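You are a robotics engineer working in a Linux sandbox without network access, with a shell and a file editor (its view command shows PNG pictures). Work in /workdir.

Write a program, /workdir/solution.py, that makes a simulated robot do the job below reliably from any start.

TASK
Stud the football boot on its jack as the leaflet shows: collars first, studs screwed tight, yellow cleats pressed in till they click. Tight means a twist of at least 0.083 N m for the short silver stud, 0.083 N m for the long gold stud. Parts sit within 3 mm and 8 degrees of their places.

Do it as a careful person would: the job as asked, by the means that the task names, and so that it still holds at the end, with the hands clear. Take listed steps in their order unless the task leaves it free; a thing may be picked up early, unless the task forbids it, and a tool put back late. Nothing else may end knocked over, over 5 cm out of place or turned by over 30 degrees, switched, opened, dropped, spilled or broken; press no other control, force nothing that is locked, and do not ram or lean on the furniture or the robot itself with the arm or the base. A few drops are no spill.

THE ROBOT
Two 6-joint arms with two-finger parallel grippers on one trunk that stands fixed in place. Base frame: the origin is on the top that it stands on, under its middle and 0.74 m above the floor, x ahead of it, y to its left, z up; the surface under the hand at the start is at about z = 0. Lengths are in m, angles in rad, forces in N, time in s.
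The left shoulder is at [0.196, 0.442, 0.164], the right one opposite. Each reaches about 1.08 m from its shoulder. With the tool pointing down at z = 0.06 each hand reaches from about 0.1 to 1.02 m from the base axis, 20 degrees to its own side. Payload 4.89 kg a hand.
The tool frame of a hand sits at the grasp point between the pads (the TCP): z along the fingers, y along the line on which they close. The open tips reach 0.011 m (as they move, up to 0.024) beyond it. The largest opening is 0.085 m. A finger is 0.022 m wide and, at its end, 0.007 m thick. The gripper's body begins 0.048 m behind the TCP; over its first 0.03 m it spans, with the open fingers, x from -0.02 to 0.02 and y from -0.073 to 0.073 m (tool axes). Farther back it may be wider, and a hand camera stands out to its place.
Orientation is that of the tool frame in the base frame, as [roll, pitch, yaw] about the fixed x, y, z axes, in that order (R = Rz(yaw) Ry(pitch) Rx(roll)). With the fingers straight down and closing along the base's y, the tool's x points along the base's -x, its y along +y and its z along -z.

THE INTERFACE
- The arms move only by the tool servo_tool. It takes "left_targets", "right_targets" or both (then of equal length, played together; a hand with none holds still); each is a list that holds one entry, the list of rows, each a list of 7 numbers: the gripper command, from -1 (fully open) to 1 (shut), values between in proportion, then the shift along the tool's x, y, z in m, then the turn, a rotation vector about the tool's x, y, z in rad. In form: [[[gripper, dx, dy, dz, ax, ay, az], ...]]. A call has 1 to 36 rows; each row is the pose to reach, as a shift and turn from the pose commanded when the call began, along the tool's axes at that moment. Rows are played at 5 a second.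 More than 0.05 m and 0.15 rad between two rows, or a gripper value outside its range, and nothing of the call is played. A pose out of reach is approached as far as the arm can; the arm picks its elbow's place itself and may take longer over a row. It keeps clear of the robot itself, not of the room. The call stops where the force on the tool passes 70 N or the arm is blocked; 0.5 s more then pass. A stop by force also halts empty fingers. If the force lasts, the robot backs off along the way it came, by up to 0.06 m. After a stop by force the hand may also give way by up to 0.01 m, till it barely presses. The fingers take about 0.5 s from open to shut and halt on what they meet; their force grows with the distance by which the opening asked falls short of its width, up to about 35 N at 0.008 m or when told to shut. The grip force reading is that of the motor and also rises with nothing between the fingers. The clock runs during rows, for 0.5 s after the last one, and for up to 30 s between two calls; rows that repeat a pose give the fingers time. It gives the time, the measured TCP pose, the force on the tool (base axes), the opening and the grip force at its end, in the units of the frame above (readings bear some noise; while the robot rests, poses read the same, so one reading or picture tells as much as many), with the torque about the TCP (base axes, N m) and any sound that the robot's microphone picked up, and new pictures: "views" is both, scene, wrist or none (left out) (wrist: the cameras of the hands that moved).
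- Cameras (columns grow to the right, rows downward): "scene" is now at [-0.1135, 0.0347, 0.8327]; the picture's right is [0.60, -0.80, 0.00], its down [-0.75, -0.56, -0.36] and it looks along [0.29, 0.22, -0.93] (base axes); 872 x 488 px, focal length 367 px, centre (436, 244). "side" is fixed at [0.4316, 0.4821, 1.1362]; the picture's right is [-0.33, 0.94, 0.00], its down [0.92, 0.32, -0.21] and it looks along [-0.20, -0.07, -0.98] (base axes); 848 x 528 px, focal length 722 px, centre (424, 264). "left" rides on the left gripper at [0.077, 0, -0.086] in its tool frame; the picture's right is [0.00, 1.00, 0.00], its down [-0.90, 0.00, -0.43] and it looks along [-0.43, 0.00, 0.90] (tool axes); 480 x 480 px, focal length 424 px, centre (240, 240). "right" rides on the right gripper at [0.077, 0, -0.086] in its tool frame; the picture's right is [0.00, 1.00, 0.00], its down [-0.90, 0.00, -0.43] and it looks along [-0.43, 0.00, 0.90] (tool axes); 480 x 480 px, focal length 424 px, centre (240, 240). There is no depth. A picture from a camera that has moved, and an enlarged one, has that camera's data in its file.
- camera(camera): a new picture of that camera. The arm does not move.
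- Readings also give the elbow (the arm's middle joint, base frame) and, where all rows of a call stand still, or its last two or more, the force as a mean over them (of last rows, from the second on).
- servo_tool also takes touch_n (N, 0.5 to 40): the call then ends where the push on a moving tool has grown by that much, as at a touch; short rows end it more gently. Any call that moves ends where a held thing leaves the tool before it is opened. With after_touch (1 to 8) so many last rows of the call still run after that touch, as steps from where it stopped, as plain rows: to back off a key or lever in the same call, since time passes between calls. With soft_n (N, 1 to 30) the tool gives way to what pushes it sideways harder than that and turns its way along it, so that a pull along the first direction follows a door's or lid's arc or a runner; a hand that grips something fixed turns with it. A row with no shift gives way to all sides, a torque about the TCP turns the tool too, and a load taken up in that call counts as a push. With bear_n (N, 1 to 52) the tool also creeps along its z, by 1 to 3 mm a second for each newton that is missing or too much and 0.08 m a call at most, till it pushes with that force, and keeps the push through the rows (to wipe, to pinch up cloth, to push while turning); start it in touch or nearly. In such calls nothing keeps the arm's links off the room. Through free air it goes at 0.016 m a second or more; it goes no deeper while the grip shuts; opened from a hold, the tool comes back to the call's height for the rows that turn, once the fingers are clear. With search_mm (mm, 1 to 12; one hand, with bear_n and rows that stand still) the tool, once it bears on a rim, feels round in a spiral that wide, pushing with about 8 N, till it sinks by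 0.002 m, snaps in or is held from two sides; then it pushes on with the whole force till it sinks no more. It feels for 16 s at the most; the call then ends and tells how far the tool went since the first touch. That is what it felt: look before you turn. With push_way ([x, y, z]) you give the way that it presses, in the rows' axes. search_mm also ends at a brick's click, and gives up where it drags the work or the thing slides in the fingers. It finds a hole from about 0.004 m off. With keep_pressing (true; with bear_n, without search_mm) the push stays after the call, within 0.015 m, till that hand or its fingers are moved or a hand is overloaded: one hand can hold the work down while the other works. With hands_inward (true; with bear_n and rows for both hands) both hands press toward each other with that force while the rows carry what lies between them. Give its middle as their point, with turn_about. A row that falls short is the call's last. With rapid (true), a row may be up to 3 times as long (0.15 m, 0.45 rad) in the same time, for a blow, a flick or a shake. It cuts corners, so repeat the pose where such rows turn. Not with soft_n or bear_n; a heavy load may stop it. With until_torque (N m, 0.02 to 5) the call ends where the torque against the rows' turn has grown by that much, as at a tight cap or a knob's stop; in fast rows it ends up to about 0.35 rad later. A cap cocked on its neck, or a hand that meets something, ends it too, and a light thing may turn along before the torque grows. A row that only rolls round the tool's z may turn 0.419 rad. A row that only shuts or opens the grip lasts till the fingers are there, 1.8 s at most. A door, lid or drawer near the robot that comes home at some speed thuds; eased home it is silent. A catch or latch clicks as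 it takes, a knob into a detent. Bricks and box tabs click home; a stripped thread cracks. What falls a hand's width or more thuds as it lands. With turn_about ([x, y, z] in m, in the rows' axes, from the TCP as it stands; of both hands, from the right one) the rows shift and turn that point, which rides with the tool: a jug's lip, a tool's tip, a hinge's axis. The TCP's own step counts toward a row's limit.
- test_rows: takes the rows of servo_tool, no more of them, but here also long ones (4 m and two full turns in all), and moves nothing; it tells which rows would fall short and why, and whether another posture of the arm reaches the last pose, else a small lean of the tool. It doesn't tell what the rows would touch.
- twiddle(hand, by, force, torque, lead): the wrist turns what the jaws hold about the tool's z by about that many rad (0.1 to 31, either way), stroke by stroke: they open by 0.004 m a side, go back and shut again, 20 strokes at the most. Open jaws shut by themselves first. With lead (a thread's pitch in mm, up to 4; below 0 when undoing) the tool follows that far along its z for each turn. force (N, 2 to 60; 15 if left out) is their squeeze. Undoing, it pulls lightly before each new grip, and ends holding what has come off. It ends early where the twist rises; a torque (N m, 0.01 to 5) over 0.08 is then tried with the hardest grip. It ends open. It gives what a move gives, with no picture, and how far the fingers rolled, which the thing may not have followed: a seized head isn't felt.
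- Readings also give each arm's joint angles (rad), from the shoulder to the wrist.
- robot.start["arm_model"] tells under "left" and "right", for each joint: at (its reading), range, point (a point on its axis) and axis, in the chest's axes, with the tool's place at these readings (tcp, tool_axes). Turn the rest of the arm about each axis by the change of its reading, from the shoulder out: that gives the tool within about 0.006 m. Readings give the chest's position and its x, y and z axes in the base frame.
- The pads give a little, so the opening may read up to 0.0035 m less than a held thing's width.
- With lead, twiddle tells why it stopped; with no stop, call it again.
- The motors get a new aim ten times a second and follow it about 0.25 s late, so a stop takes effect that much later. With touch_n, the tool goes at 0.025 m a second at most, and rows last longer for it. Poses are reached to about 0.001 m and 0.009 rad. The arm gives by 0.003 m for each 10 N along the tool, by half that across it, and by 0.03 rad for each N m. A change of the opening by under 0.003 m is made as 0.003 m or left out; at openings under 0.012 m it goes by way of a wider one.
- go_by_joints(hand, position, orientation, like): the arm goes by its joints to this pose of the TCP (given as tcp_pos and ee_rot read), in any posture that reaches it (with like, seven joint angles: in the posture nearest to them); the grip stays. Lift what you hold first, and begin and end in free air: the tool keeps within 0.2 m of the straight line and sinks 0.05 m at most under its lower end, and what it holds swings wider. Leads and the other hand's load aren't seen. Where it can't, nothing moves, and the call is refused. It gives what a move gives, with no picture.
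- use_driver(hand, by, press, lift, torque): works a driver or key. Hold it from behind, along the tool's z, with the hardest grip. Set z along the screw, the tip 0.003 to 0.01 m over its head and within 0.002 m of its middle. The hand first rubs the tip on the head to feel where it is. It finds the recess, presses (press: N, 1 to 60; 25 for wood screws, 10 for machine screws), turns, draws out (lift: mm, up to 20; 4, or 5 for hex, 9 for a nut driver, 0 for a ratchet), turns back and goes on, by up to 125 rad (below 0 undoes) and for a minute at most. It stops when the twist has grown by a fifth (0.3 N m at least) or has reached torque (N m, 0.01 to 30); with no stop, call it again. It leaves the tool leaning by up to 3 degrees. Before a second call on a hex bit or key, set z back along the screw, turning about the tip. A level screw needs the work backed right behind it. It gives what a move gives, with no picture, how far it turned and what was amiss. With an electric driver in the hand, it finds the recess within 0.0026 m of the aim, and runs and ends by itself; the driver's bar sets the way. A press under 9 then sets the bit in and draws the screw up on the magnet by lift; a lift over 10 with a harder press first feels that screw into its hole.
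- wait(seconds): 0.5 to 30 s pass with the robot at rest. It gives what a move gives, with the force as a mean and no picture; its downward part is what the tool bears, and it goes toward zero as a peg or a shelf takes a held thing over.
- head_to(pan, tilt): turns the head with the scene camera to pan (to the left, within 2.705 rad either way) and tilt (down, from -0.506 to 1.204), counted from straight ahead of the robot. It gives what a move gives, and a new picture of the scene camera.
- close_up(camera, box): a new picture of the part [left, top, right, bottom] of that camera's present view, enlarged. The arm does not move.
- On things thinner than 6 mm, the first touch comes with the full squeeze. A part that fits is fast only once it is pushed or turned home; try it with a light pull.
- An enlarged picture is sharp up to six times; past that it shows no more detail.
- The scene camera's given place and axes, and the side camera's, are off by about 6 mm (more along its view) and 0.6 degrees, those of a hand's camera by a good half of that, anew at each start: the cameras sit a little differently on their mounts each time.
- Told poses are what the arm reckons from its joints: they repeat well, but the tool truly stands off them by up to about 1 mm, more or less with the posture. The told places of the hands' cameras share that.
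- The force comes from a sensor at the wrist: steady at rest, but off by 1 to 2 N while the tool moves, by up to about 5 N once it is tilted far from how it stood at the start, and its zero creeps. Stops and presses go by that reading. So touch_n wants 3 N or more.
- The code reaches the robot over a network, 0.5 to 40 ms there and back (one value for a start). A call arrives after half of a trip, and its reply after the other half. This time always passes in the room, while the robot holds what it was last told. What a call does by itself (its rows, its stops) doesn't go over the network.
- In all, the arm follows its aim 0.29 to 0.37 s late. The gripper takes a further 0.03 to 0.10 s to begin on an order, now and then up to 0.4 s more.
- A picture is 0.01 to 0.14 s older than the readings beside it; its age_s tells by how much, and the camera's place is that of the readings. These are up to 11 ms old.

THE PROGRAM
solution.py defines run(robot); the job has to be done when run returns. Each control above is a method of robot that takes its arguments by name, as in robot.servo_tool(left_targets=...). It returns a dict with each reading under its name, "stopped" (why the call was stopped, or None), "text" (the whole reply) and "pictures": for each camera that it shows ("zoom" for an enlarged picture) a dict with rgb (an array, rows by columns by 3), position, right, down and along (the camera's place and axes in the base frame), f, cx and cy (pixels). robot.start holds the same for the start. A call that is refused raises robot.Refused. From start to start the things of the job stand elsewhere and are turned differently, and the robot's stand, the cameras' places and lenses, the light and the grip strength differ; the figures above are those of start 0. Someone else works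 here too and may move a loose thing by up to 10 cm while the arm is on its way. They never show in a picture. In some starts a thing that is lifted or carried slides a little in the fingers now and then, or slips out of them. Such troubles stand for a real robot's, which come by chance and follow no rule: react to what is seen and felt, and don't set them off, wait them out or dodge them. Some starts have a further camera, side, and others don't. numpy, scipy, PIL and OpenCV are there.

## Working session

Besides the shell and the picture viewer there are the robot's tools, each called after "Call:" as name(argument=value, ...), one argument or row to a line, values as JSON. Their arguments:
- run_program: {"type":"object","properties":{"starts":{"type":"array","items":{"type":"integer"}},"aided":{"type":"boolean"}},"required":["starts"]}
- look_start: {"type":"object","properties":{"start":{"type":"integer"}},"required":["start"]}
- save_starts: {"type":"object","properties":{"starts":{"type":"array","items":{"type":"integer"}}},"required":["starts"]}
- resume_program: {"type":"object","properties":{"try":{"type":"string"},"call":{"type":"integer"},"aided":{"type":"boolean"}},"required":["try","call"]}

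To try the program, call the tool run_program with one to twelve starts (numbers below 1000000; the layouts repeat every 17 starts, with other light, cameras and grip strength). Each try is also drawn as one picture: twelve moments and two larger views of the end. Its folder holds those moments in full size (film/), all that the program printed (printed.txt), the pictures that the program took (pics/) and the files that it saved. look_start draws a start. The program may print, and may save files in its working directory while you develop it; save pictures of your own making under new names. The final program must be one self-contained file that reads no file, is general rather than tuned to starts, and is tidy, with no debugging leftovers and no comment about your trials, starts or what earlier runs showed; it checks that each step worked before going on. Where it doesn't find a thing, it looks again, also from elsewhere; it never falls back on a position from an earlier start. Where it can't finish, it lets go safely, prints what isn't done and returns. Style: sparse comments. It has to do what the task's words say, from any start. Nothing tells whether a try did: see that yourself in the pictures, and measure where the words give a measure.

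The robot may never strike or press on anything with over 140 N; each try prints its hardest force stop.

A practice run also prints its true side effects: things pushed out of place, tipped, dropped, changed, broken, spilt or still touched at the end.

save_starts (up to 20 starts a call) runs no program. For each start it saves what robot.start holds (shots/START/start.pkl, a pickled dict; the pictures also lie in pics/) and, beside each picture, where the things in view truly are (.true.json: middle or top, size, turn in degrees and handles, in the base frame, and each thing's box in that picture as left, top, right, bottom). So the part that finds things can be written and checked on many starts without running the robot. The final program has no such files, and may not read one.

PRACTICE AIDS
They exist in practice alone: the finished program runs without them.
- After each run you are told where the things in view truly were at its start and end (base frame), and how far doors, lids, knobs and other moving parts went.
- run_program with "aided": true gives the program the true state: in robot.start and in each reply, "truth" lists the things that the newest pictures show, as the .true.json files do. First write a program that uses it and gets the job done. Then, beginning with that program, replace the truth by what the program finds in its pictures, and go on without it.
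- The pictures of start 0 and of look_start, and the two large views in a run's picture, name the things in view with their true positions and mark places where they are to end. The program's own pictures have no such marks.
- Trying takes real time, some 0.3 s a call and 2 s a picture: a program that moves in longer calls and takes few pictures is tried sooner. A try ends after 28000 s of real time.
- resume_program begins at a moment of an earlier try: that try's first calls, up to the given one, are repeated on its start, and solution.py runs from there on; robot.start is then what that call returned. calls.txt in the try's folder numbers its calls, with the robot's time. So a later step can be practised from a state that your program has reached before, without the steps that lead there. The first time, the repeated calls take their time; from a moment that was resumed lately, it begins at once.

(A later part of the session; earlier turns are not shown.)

```bash
cd /workdir && ls && wc -l lib/*.py && cat lib/e_fixtures.py
```

```text
an1.py
an10.py
an2.py
an3.py
an4.py
an5.py
an6.py
an7.py
an8.py
an9.py
ba0.py
ba1.py
cal.py
dg.py
dg2.py
dg3.py
dg4.py
dims.py
dims2.py
dl.py
dr.py
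e1.py
e10.py
e11.py
e12.py
e13.py
e14.py
e15.py
e16.py
e2.py
e3.py
e4.py
e5.py
e6.py
e7.py
e8.py
e9.py
ed.py
ex.py
fc.py
fc2.py
feas.py
feas2.py
fin.py
ft.py
id.py
id2.py
id3.py
id4.py
id5.py
id6.py
id7.py
id8.py
lay.py
lean.py
lib
lib_bak_024
lib_bak_026
lib_bak_030
lib_bak_034
lib_bak_036
lib_bak_038
lib_bak_040
lib_bak_041
lib_bak_042
lib_bak_046
lib_bak_050
lib_bak_052
lib_bak_053
lib_v1
mc.py
mc2.py
mk.py
mont.py
ms.py
my
off.py
pics
pl.py
pl2.py
pl3.py
pl4.py
pl5.py
pl6.py
r1.py
r2.py
r3.py
rp.py
runs
shots
solution.py
src
st.py
start0
sv.py
sv2.py
sv3.py
t1.py
t2.py
t3.py
t4.py
tb.py
tl.py
tq.py
tr.py
zs.py
   138 lib/a_geom.py
   252 lib/b_view.py
   124 lib/c_parts.py
   203 lib/d_space.py
    51 lib/e_fixtures.py
   187 lib/f_hand.py
   147 lib/g_survey.py
   152 lib/h_bench.py
    84 lib/i_plans.py
   155 lib/j_moves.py
   253 lib/k_carry.py
   148 lib/l_fit.py
   163 lib/m_job.py
    34 lib/x_boot.py
    57 lib/x_dev.py
    14 lib/x_drop.py
    84 lib/x_e1.py
    54 lib/x_hand0.py
    46 lib/x_mast.py
    23 lib/x_miss.py
    28 lib/x_s2.py
    96 lib/x_s3.py
    18 lib/x_sd.py
    27 lib/x_survey.py
     9 lib/x_t1.py
    16 lib/x_t2.py
    15 lib/x_t3.py
    14 lib/x_t4.py
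    12 lib/x_t5.py
     9 lib/x_time.py
  2613 total


# ---------------------------------------------------------------- fixtures
# Sizes in mm, in each fixture's own frame, which lies on the bench.

HOLDER_TOP, TRAY_TOP, PEG_TOP, SOLE, INSERT_TOP = 16, 8, 16, 118, 122.1
HOLES = [(x, y, HOLDER_TOP) for x in (-60, 0) for y in (-50, 0, 50)]
HOLDER_SLOTS = [(60, y, HOLDER_TOP) for y in (-25, 25)]
PEGS = [(x, y, PEG_TOP) for x in (-30, 30) for y in (-50, 0, 50)]
FRONT = [(-20.2, -86, SOLE), (22.8, -86, SOLE), (-26.2, -36.2, SOLE), (26.2, -36.2, SOLE)]
HEEL = [(-17.1, 74.2, SOLE), (17.1, 74.2, SOLE)]
SOLE_SLOTS = [(3.2, -116.3, SOLE), (0.9, -61.2, SOLE)]
# Sections of the boot from toe to heel: y, the sole's two edges, the lowest point.
LAST = np.array([(-136, 0, 9, 100), (-130, -9, 18, 88), (-120, -18, 25, 80), (-100, -29.5, 34.5, 70),
                 (-80, -37.5, 39.5, 64), (-60, -42, 42, 56), (-40, -42.5, 40.5, 49), (-20, -38, 34.5, 43),
                 (0, -33, 25.5, 37), (20, -30.5, 25, 37), (60, -30, 27.5, 38), (80, -27, 26, 38),
                 (100, -20.5, 20.5, 40), (110, -13, 13, 42), (115.5, -3, 3, 44)])
BENCH = ((-0.05, 0.75), (-0.65, 0.75))
LEAFLET_HEIGHT, LEAFLET_DEPTH = 0.265, 0.193

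HOLDER_RIM = Outline([oblong(180, 160, HOLDER_TOP)], 3, signed=False)
HOLDER_MARKS = Outline([ring(2.8, 0, 10) + p for p in HOLES] + [oblong(13, 5, 0) + p for p in HOLDER_SLOTS], 2)
TRAY_RIM = Outline([oblong(120, 160, TRAY_TOP)], 3, signed=False)
TRAY_MARKS = Outline([ring(3.5, 1, 10)[::-1] + (x, y, TRAY_TOP) for x in (-53, 53) for y in (-73, 73)], 2)
BOOT_RIM = Outline([[(b, y, SOLE) for y, _, b, _ in LAST] + [(a, y, SOLE) for y, a, _, _ in LAST[::-1]]],
                   3, signed=False)
BOOT_MARKS = Outline([ring(2.4, INSERT_TOP - SOLE, 10) + p for p in FRONT + HEEL]
                     + [oblong(13, 5, 0) + p for p in SOLE_SLOTS], 2)
FIXTURES = ((HOLDER_RIM, HOLDER_MARKS), (TRAY_RIM, TRAY_MARKS), (BOOT_RIM, BOOT_MARKS))


def holder_blocks(T):
    return [Block(box((-90, 90), (-80, 80), (0, HOLDER_TOP)), T)]


def tray_blocks(T):
    pegs = [Block(drum(radius, 0, top), T @ pose((x * MM, y * MM, 0)))
            for x, y, _ in PEGS for radius, top in ((7, PEG_TOP), (3.5, 21))]
    return [Block(box((-60, 60), (-80, 80), (0, TRAY_TOP)), T), *pegs]


def boot_blocks(T):
    def section(y, a, b, low):
        waist, inset = 0.4 * SOLE + 0.6 * low, 0.2 * (b - a)
        return [(a, y, SOLE), (b, y, SOLE), (a - 1, y, waist), (b + 1, y, waist),
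                (a + inset, y, low), (b - inset, y, low)]

    upper = [Block(np.vstack([section(*s) for s in LAST[i:j]]) * MM, T) for i, j in ((0, 4), (3, 8), (7, 10), (9, 15))]
    bolts = [Block(drum(9, 0, 19), T @ pose((x * MM, y * MM, 0))) for x in (-35, 35) for y in (-30, 97)]
    return [*upper, *bolts, Block(box((-51, 51), (-45, 108), (0, 11)), T),
            Block(drum(25, 0, 45), T @ pose((0, 55 * MM, 0)))]
```

```bash
cd /workdir && cat lib/g_survey.py lib/h_bench.py lib/j_moves.py
```

```text
# ------------------------------------------------------------------ survey

def ground(x_range, y_range, step, z=0.0):
    x, y = np.meshgrid(np.arange(*x_range, step), np.arange(*y_range, step), indexing='ij')
    return np.float32(np.dstack([x, y, np.full(x.shape, z)]))


def visible(view, grid, screens=(), stride=5):
    """Which points of a grid the view shows, judged coarsely and with a margin round the robot."""
    coarse = grid[::stride, ::stride]
    seen = ndimage.binary_erosion(view.sees(coarse.reshape(-1, 3), 3).reshape(coarse.shape[:2]), border_value=1)
    seen[seen] = view.sees(coarse[seen], 3, screens)
    nearest = [np.minimum((np.arange(n) + stride // 2) // stride, m - 1) for n, m in zip(grid.shape, seen.shape)]
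    return seen[np.ix_(*nearest)]


def mosaic(views, grid, measure, screens=()):
    """A measure of the pictures laid on a grid, as a mean over the views that show each point."""
    total, count = 0, 0
    for view in views:
        seen = visible(view, grid, screens)[..., None]
        total, count = total + measure(sample(view.rgb, view.project(grid))) * seen, count + seen
    return total / np.float32(np.maximum(count, 1))


def edge_ways(rgb):
    """Edges as complex numbers: twice their angle, and a strength of 0 to 1."""
    du, dv = gradients(rgb)
    doubled = ((dv + 1j * du) ** 2).sum(-1, keepdims=True)
    return doubled / (abs(doubled) + 0.02 * np.sqrt(abs(doubled)) + 1e-9)


def find_fixture(views, rim, details):
    """The pose of a fixture from the rim of its top face, and how well that shows."""
    step = 2 * MM
    grid = ground(*BENCH, step, rim.points[0, 2])
    field = fft.fft2(ndimage.gaussian_filter(mosaic(views, grid, edge_ways)[..., 0], 1.3))
    found = []
    for yaw in np.arange(0, 360, 3) * DEG:
        R, template = turn(yaw * Z), np.zeros(field.shape, np.complex64)
        np.add.at(template, tuple(np.rint(rim.points @ R.T / step).astype(int).T[:2]),
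                  -(rim.tangents @ R.T @ [1, 1j, 0]) ** 2)
        score = fft.ifft2(field * fft.fft2(template).conj()).real
        found.append((score.max(), pose(grid.reshape(-1, 3)[score.argmax()] * [1, 1, 0], R)))
    starts, fits = [], []
    for _, T in sorted(found, key=lambda f: -f[0]):
        if len(starts) < 5 and all(d > 0.02 or a > 0.3 for d, a in (gap(T, P) for P in starts)):
            starts.append(T)
            near = [v for v in views if v.sees(apply(T, rim.points[::10])).mean() > 0.6]
            sights = [(shape, view) for view in near for shape in (rim, details)]
            T = refine(sights[::2], T, [5 * MM, 5 * MM, 0, 0, 0, 0.05], reaches=(4, 3))
            T = refine(sights, T, [3 * MM, 3 * MM, 0, 0, 0, 0.02], reaches=(3, 2))
            T = refine(sights[1::2], T, [MM, MM, 0, 0, 0, 0.005], reaches=(2, 2))
            fits.append((np.mean([match(shape, T, view) for shape, view in sights] or 0), T))
    return max(fits, key=lambda fit: fit[0])


def relief(view, others):
    """Points on the edges in a picture, placed in space by two neighbouring views."""
    def detail(v):
        grey = tones(v.rgb, 0.8)[..., 0]
        return grey - cv2.GaussianBlur(grey, (0, 0), 2.4)

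    def patch(image):
        return cv2.GaussianBlur(image, (0, 0), 2.0)[v, u]

    mine, theirs = detail(view), [detail(other) for other in others]
    v, u = np.nonzero((abs(mine) > 0.025) & (np.indices(mine.shape).sum(0) % 2 == 0))
    corners, top, energy = np.float32([[0, 0], [479, 0], [0, 479], [479, 479]]), view.eye[2], patch(mine * mine)
    levels = top - 1 / np.linspace(1 / (top + 0.03), 1 / (top - 0.3), 80)
    cost = np.zeros((len(levels), len(u)), np.float32)
    for (k, z), (other, image) in itertools.product(enumerate(levels), zip(others, theirs)):
        H = cv2.getPerspectiveTransform(corners, np.float32(other.project(view.on_level(corners, z))))
        warped = cv2.warpPerspective(image, H, mine.shape, flags=cv2.INTER_LINEAR | cv2.WARP_INVERSE_MAP)
        cost[k] += patch((mine - warped) ** 2) / (energy + patch(warped * warped) + 1e-5) / len(others)
    k = cost[1:-1].argmin(0) + 1
    low, best, high = (cost[k + d, np.arange(len(k))] for d in (-1, 0, 1))
    rival = np.where(abs(np.arange(len(levels))[:, None] - k) > 3, cost, 9).min(0)
    k = k + np.clip(0.5 * (low - high) / np.maximum(low + high - 2 * best, 1e-6), -0.5, 0.5)
    points = view.on_level(np.c_[u, v], np.interp(k, np.arange(len(levels)), levels)[:, None])
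    points = points[(best < 0.15) & (rival > 2 * best + 0.08)]
    return points[view.sees(points)]


def clumps(points, cell, least):
    """Groups of points that hang together."""
    if len(points) < least:
        return []
    index = np.int32((points - points.min(0)) / cell)
    count = np.zeros(index.max(0) + 1, int)
    np.add.at(count, tuple(index.T), 1)
    labels = ndimage.label(count >= 3, np.ones((3, 3, 3)))[0][tuple(index.T)]
    return [points[labels == k] for k in np.flatnonzero(np.bincount(labels) >= least) if k]


def leaflet_block(points):
    """The tent whose front face runs through most of these points."""
    trios = points[np.random.default_rng(0).integers(len(points), size=(150, 3))]
    normals = unit(np.cross(trios[:, 1] - trios[:, 0], trios[:, 2] - trios[:, 0]) + 1e-12)
    face = points[max((abs((points - a) @ n) < 3 * MM for a, n in zip(trios[:, 0], normals)), key=np.sum)]
    middle = face.mean(0)
    normal = np.linalg.eigh(np.cov(face.T))[1][:, 0]
    normal *= np.sign(normal[2])
    if not 0.15 < normal[2] < 0.6:
        return None
    T = pose(middle * [1, 1, 0], turn(np.arctan2(normal[1], normal[0]) * Z))
    face = apply(inverse(T), points[abs((points - middle) @ normal) < 6 * MM])
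    slope, top = normal[2] / norm(normal[:2]), max(LEAFLET_HEIGHT, np.quantile(face[:, 2], 0.99))
    ridge = slope * (middle[2] - top)
    section = [(slope * middle[2], 0), (ridge, top), (min(slope * middle[2] - LEAFLET_DEPTH, ridge), 0)]
    return Block([(x, y, z) for x, z in section for y in np.quantile(face[:, 1], (0.002, 0.998))], T, 3 * MM)


def other_things(clouds, known):
    """Blocks for whatever else stands on the bench and for the wall, and low skirts that may take in a part."""
    def outside(points, blocks):
        return points[np.min([b.distance(points) for b in blocks], 0) > 0.012]

    clouds = [outside(cloud[cloud[:, 2] > 0.012], known) for cloud in clouds]
    tall = [c for c in clumps(np.vstack([cloud[cloud[:, 2] > 0.05] for cloud in clouds]), 0.025, 200)
            if np.ptp(c[:, :2], axis=0).max() > 0.1]
    tents = [tent for tent in map(leaflet_block, tall) if tent]
    wall = max([tent.high[0] for tent in tents] or [BENCH[0][1]]) / MM
    tents.append(Block(box((wall, wall + 300), (-1500, 1500), (0, 1500))))
    clouds = [outside(cloud, tents) for cloud in clouds]
    agreed = [cloud[cKDTree(np.vstack(clouds[:i] + clouds[i + 1:])).query(cloud)[0] < 4 * MM]
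              for i, cloud in enumerate(clouds)]
    things = [c for c in clumps(np.vstack(agreed), 0.012, 25) if np.quantile(c[:, 2], 0.7) > 0.019
              and (np.ptp(c[:, :2], axis=0).max() > 0.035 or c[:, 2].max() > 0.045)]
    cores = [c[c[:, 2] > 0.025] for c in things]
    return tents + [Heap(c, 5 * MM) for c in cores if len(c) > 8], [Heap(c, 2 * MM) for c in things]


def fence(y, side):
    """A block for what may stand beyond the part of the bench that was surveyed."""
    return Block([(x, y + far, z) for x, z in ((0.13, 0), (0.25, 0.28), (1, 0.28), (1, 0)) for far in (0, side)])


def part_signs(rgb):
    """How much each place looks like a small bright-edged, a yellow or a red thing."""
    du, dv = gradients(rgb)
    a, b, c = (cv2.GaussianBlur((p * q).sum(-1), (0, 0), 4.5) for p, q in ((du, du), (du, dv), (dv, dv)))
    _, red, yellow = tones(rgb, 3.0).transpose(2, 0, 1)
    red, yellow = (image - cv2.blur(image, (61, 61)) for image in (red, yellow))
    return np.dstack([np.sqrt(abs((a + c) / 2 - np.hypot((a - c) / 2, b))), yellow - red.clip(0), red])


# ------------------------------------------------------------------- bench

HOLE = Outline([ring(2.8, 0)], 0.4)
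SLOT = Outline([oblong(13, 5, 0)], 0.4)
BORE = Outline([ring(2.65, INSERT_TOP - SOLE)], 0.4)


class Seat:
    """A place for a part, and the mark that shows where it is."""

    def __init__(self, fixture, point, kinds, mark, below=None):
        self.T, self.kinds, self.mark, self.below = fixture @ pose(np.array(point) * MM), kinds, mark, below
        self.yaws = np.arange(0, 360, 180 if CLEAT in kinds else 15) * DEG
        self.fast, self.turned, self.play = False, 0.0, (5 if below else 2.5) * MM

    def poses(self):
        return rolled(self.T, self.yaws)


class Bench:
    """What is known of the things on the bench."""

    def __init__(self, holder, tray, boot):
        self.holder, self.tray, self.boot = holder, tray, boot
        self.parts, self.others, self.skirts, self.blanks = [], [], [], []
        plate, pegs, last = holder_blocks(holder), tray_blocks(tray), boot_blocks(boot)
        self.fixtures, self.upper = [*plate, *pegs, *last], last[:4]
        self.tops = [*plate, pegs[0], *pegs[1::2], last[-2], *self.upper]
        self.inserts = [Block(drum(4.6, 0, 4.1) + np.array(p) * MM, boot) for p in FRONT + HEEL]
        self.stands = ([Seat(holder, p, (SILVER, GOLD), HOLE) for p in HOLES]
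                       + [Seat(holder, p, (CLEAT,), SLOT) for p in HOLDER_SLOTS])
        collars = [Seat(boot, p, (COLLAR,), BORE) for p in FRONT + HEEL]
        studs = [Seat(boot, p + 7 * Z, (SILVER if p in FRONT else GOLD,), BORE, below)
                 for p, below in zip(FRONT + HEEL, collars)]
        self.seats = collars + studs + [Seat(boot, p, (CLEAT,), SLOT) for p in SOLE_SLOTS]

    def screens(self, *without):
        return [*TRUNK, *self.fixtures, *self.inserts, *self.others,
                *[part.block() for part in self.parts if part not in without]]

    def blocks(self, *without):
        return self.screens(*without) + self.skirts

    def add(self, part):
        self.parts.append(part)
        rest = [skirt.points[norm((skirt.points - part.middle())[:, :2], axis=1) > 0.02] for skirt in self.skirts]
        self.skirts = [Heap(points, 2 * MM) for points in rest if len(points) > 8]

    def below(self, points):
        """The points let down on the top under each."""
        levels = np.zeros(points.shape[:-1])
        for top in self.tops:
            z, near = top.high[2], ((points > top.low) & (points < top.high))[..., :2].all(-1)
            over = np.array(near & (points[..., 2] > z - 0.02))
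            over[over] = top.distance(points[over] * [1, 1, 0] + (z - MM) * Z) < 0
            levels = np.where(over, np.maximum(levels, z), levels)
        return points * [1, 1, 0] + levels[..., None] * Z

    def free_points(self, part):
        """Points on and round the holder where a part can be laid."""
        grid = np.r_[-0.2, -0.15, -0.065:0.07:0.043, 0.15, 0.2]
        points = self.below(apply(self.holder, np.array([(x, y, 0.02) for x in grid for y in grid])))
        balls = np.c_[points + 0.03 * Z, np.full(len(points), 0.026)][:, None].repeat(PAD_BALLS + 1, 1)
        free = (room(self.blocks(part), balls)[0] > 0) & (points[:, 0] > 0.12) & (points[:, 2] < 0.02)
        return [p for p in points[free] if all(norm(seat.T[:3, 3] - p) > 0.015 for seat in self.stands)]

    def on(self, seat):
        return next((part for part in self.parts if part.seat is seat), None)

    def stand_under(self, part):
        """The holder's seat that a part stands upright in or at, if any."""
        return next((seat for seat in self.stands if part.kind in seat.kinds and part.T[2, 2] > 0.98
                     and norm((seat.T - part.T)[:2, 3]) < 7 * MM), None)

    def vacant(self, seat, without=None):
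        return all(part is without or part.seat is not None and part.seat is not seat
                   or norm(part.middle() - seat.T[:3, 3]) > 0.022 for part in self.parts)

    def missing(self):
        return [kind for kind in KINDS if sum(part.kind is kind for part in self.parts) < kind.count]

    def spots(self, views):
        """Places that may hold a part, as (likelihood, point, kinds)."""
        found = []
        sole = np.r_[np.min([b.low for b in self.upper], 0), np.max([b.high for b in self.upper], 0)]
        for grid, screens in ((ground(*BENCH, 1.25 * MM, 0.02), self.others + self.upper),
                              (ground(sole[[0, 3]], sole[[1, 4]], 1.25 * MM, SOLE * MM), [])):
            grid = np.float32(self.below(grid) + 6 * MM * Z)
            signs = mosaic(views, grid, part_signs, screens)
            for part in self.parts:
                signs *= (norm((grid - part.middle())[..., :2], axis=-1, keepdims=True) / 0.014).clip(0, 1) ** 2
            for sign, kinds, usual in zip(signs.transpose(2, 0, 1), ((SILVER, GOLD), (GOLD, CLEAT), (COLLAR,)),
                                          (0.08, 0.15, 0.3)):
                peaks = (sign == ndimage.maximum_filter(sign, 11)) & (sign > 0.2 * usual)
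                points, likelihood = grid[peaks].astype(float), sign[peaks] / usual
                for skirt in self.skirts:
                    likelihood[skirt.distance(points) < 0] *= 0.6
                if kinds[0] is not COLLAR:
                    likelihood *= np.where(points[:, 2] > 0.01, 0.55, 1)
                    likelihood /= np.maximum(norm(points - self.holder[:3, 3], axis=1) / 0.35, 1) ** 2
                found += [(s, p, kinds) for s, p in zip(likelihood, points) if screens or p[2] > 0.1]
        return found

    def identify(self, view, spot):
        """The part, not yet known, that a picture shows at a spot, if any."""
        fits, near = [], view.around(spot, 0.035, 0.3 * MM)
        for kind in KINDS:
            seats = [seat for seat in self.stands + self.seats
                     if kind in seat.kinds and kind is not COLLAR and norm(seat.T[:3, 3] - spot) < 0.02]
            laid = [kind.laid(R, self.below(spot)) for R in kind.rests]
            guesses = [(laid, None)] + [([T for T in laid if abs(T[2, 2]) < 0.5], None)] * (kind in STUDS)
            guesses += [([shifted(T, 3 * MM * Z * bool(seat.below)) for T in seat.poses()[:4]], seat) for seat in seats]
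            for poses, seat in guesses:
                part = sight(kind, poses, view, 0.002 if seat else 0.011, seat, 0.77)
                aside = min([norm((s.T - part.T)[:2, 3]) / s.play for s in seats if part.T[2, 2] > 0.99] or [np.inf])
                afloat = not seat and aside < 1 and seats[0] not in self.stands
                beneath = self.on(seat.below) if seat and seat.below else None
                known = any(norm((other.middle() - part.middle()) * [1, 1, 0.3]) < 6 * MM
                            for other in self.parts if other is not beneath)
                if afloat or known or not part.shows(view):
                    continue
                if kind not in STUDS or aside < 3 or part.like_stud(view):
                    odds = (1.1 if aside < 1 else 1) * (1.08 if seat and aside < 1.5 else 1)
                    fits.append((odds * evidence(kind.shape, part.T, near), part))
        if not fits:
            return None
        part = max(fits, key=lambda fit: fit[0])[1]
        if part.seat is None:
            self.settle(part, view)
            axis = apply(part.T, np.outer((-0.7 * part.kind.depth, 0, 8 * MM), Z))
            if part.kind is not COLLAR and any(block.distance(axis).min() < -MM for block in self.fixtures):
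                return None
        return part

    def settle(self, part, view):
        """Moves a loose part along the line of sight to the top that it rests on."""
        kind, near, fits = part.kind, view.around(part.middle(), 0.024, 0.3 * MM), []
        lowest = apply(part.T, kind.shape.corners)[:, 2].min()
        for level in {0, *[round(top.high[2], 4) for top in self.tops]}:
            rise = (level - lowest) * (abs(level - lowest) > 1.5 * MM)
            T = shifted(part.T, view.on_level(view.project(part.middle()), part.middle()[2] + rise) - part.middle())
            if abs(self.below(apply(T, kind.middle) + ring(2 * MM, 0, 6))[:, 2].max() - level) < MM:
                T = refine([(kind.shape, near)], T, [MM, MM, 0, 0, 0, 0]) if rise else T
                fits.append((match(kind.shape, T, near), T))
        part.T = max(fits or [(0, part.T)], key=lambda fit: fit[0])[1]

    def floor(self, part):
        """The level that the fingertips have to stay above at a part."""
        lowest = part.T[2, 3] if part.seat else apply(part.T, part.kind.shape.corners)[:, 2].min()
        return max(lowest, self.below(part.middle())[2])


# ------------------------------------------------------ moving and looking

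SWEEPS = np.array([0.42, 0.16, -0.1, -0.36])


class Worker:
    """Both hands, and what they know of the bench."""

    def __init__(self, robot):
        self.hands, self.bench = [Hand(robot, name) for name in ('right', 'left')], None
        self.lost, self.stuck, self.shunned, self.trying = [], [], [], None
        self.troubles = self.vain_searches = self.relays = 0
        self.chance = np.random.default_rng(0)

    def other(self, hand):
        return self.hands[hand is self.hands[0]]

    def blocks(self, hand, *without):
        """What a hand has to keep clear of, with the other one parked."""
        if self.bench:
            known = self.bench.blocks(hand.part, *without)
        else:
            balls = arm_balls(hand.name, joints(hand.name, [hand.aim]), hand.balls())[0]
            wall = max(0.62, (balls[:, 0] + balls[:, 3]).max() + MM) / MM
            known = [*TRUNK, Block(box((100, 900), (-900, 900), (0, 270))),
                     Block(box((wall, 999), (-900, 900), (0, 1500)))]
        return [TABLE, *known, *PARKED[self.other(hand).name]]

    def reach(self, hand, T, blocks):
        def way(A, B):
            return route(hand.name, A, B, hand.balls(), blocks)

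        if poses := way(hand.aim, T):
            return hand.move(poses)
        for via in (PARK[hand.name], *[pose((0.36, T[1, 3], 0.4), down(yaw)) for yaw in (0, 1.5, -1.5, 3)]):
            if arm_room(hand.name, [via], hand.balls(), blocks)[0] > 0.02 and (
                    last := way(via, T)) and (first := way(hand.aim, via)):
                return hand.move(first + last)
        raise Trouble('no free way')

    def park(self, hand):
        other = self.other(hand)
        if gap(hand.aim, PARK[hand.name])[0] > 0.01:
            self.reach(hand, PARK[hand.name], self.blocks(hand) + idle_blocks(other.name, other.aim))

    def travel(self, hand, T, opening=None):
        self.park(self.other(hand))
        if opening is not None and abs(opening - hand.opening) > MM:
            hand.grip(opening)
        self.reach(hand, T, self.blocks(hand))

    def effort(self, hand, tools, haste=1.0):
        """A cost for each tool pose, for the way to it and for being like one that went wrong before."""
        distance, angle = gap(hand.aim, np.array(tools))
        failures = [gap(T, np.array(tools)) for name, T in self.shunned if name == hand.name]
        return haste * (0.6 * distance + 0.12 * angle) + sum(2.0 * (d < 0.03) * (a < 0.3) for d, a in failures)

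    def wide(self, hand):
        view, other = hand.look(), self.other(hand)
        view.screens += [*arm_blocks(hand.name, hand.aim), *arm_blocks(other.name, other.aim), *TRUNK]
        return view

    def sweep(self, ys, xs=(0.2, 0.39), neighbours=2):
        """Pictures from high over these strips of the bench, each with its neighbours from a step aside."""
        views = []
        for k, y in enumerate(ys):
            hand = self.hands[int(y > 0)]
            for x in xs[::(-1) ** k]:
                R = down(0, (22 if x < 0.3 else 7) * DEG)
                T = pose(np.array([x, y, 0.58]) - R @ MOUNT[:3, 3], R)
                self.travel(hand, T, OPEN)
                if hand.mount is MOUNT:
                    hand.calibrate()
                views.append(self.wide(hand))
                for step in (np.sign(0.3 - x) * X, -np.sign(y) * Y)[:neighbours]:
                    hand.go(shifted(T, 0.06 * step))
                    views.append(self.wide(hand))
        return views

    def survey(self):
        """Finds the fixtures and whatever else stands on the bench, and gives the pictures."""
        self.park(self.hands[0])
        self.park(self.hands[1])
        views = self.sweep(SWEEPS + self.chance.uniform(-0.06, 0.06) * bool(self.troubles))
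        fits = [find_fixture(views[::3], *shapes) for shapes in FIXTURES]
        note('fixtures', *[float(q) for q, _ in fits])
        if min(quality for quality, _ in fits) < (0.5 if self.troubles else 0.6):
            self.troubles += 5
            raise Trouble('the holder, the tray or the boot was not found')
        bench = Bench(*[T for _, T in fits])
        ys = [T[1, 3] for _, T in fits]
        if min(ys) - 0.24 < min(SWEEPS):
            views += self.sweep([min(ys) - 0.3])
        clouds = [relief(views[i], views[i + 1:i + 3]) for i in range(0, len(views), 3)]
        bench.others, bench.skirts = other_things(clouds, [*TRUNK, *bench.fixtures])
        bench.others += [fence(min(ys) - 0.42, -1), fence(max(ys) + 0.42, 1)]
        self.bench = bench
        return [view for i, view in enumerate(views) if i % 3 != 1]

    def overlook(self, point, distance=0.26, slant=0):
        """Brings a camera to where it has a clear view of a point, at about this slant, and gives its hand."""
        options, rim = [], point + ring(0.012, 0.003, 6)
        screens = [b for b in self.bench.screens() if b.high[2] > point[2] + 0.02]
        for hand in self.hands:
            poses = [hand.aim]
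            for yaw, tilt, far in itertools.product(range(-135, 181, 45), (25, 8, -10, 45, 60), (0, 0.14)):
                R = down(yaw * DEG, tilt * DEG)
                poses.append(pose(point - R @ (MOUNT[:3, 3] + (distance + far) * MOUNT[:3, 2]), R))
            for T in itertools.compress(poses, arm_room(hand.name, poses, hand.balls(), self.blocks(hand))[0] > 0.02):
                camera = T @ MOUNT
                ray = point - camera[:3, 3]
                u, v, depth = ray @ camera[:3, :3]
                if 0.7 < depth / distance < 1.7 and abs(u) < 0.4 * depth and -0.4 < v / depth < 0.02 and T[0, 3] > 0.03:
                    hidden = np.any([b.hides(rim, camera[:3, 3]) for b in screens], 0).mean()
                    askew = (1 + 4 * norm(slant)) * norm(ray[:2] / ray[2] - slant) ** 2
                    cost = 4 * hidden + askew + 2 * depth + 0.1 * (T is not hand.aim)
                    options.append((cost + self.effort(hand, [T])[0], hand, T))
        if not options:
            raise Trouble('a place is out of sight')
        _, hand, T = min(options, key=lambda option: option[0])
        if T is not hand.aim:
            self.travel(hand, T)
        return hand

    def inspect(self, spot):
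        again = any(norm(blank - spot) < 0.01 for blank in self.bench.blanks)
        hand = self.overlook(spot, slant=0.45 * self.chance.choice(ring(1, 0))[:2] if again else 0)
        view = hand.zoom(spot, 0.035)
        view.screens += self.bench.screens()
        part = self.bench.identify(view, spot)
        if part and part.kind in self.bench.missing():
            self.bench.add(part)
            note('found', part.kind.name[:7], part.middle() / MM, 'lean', np.arccos(part.T[2, 2].clip(-1, 1)) / DEG, bool(part.seat))
        else:
            self.bench.blanks.append(spot)

    def hunt(self, views, most):
        """Inspects the likeliest spots in these pictures till no part is missing."""
        bench = self.bench
        spots = bench.spots(views)
        for _ in range(most):
            here = self.hands[0].aim if gap(self.hands[0].aim, PARK['right'])[0] > 0.01 else self.hands[1].aim
            spots = [(s, p, kinds) for s, p, kinds in spots if set(kinds) & set(bench.missing())
                     and all(norm((part.middle() - p)[:2]) > 0.01 for part in bench.parts)]
            if not spots:
                break
            spot = max(spots, key=lambda s: min(s[0], 1.1) * 0.7 ** sum(norm(b - s[1]) < 0.01 for b in bench.blanks)
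                       / (1 + norm((s[1] - here[:3, 3])[:2])))[1]
            spots = [s for s in spots if norm(s[1] - spot) > 0.008]
            try:
                self.inspect(spot)
            except Trouble:
                bench.blanks.append(spot)
```

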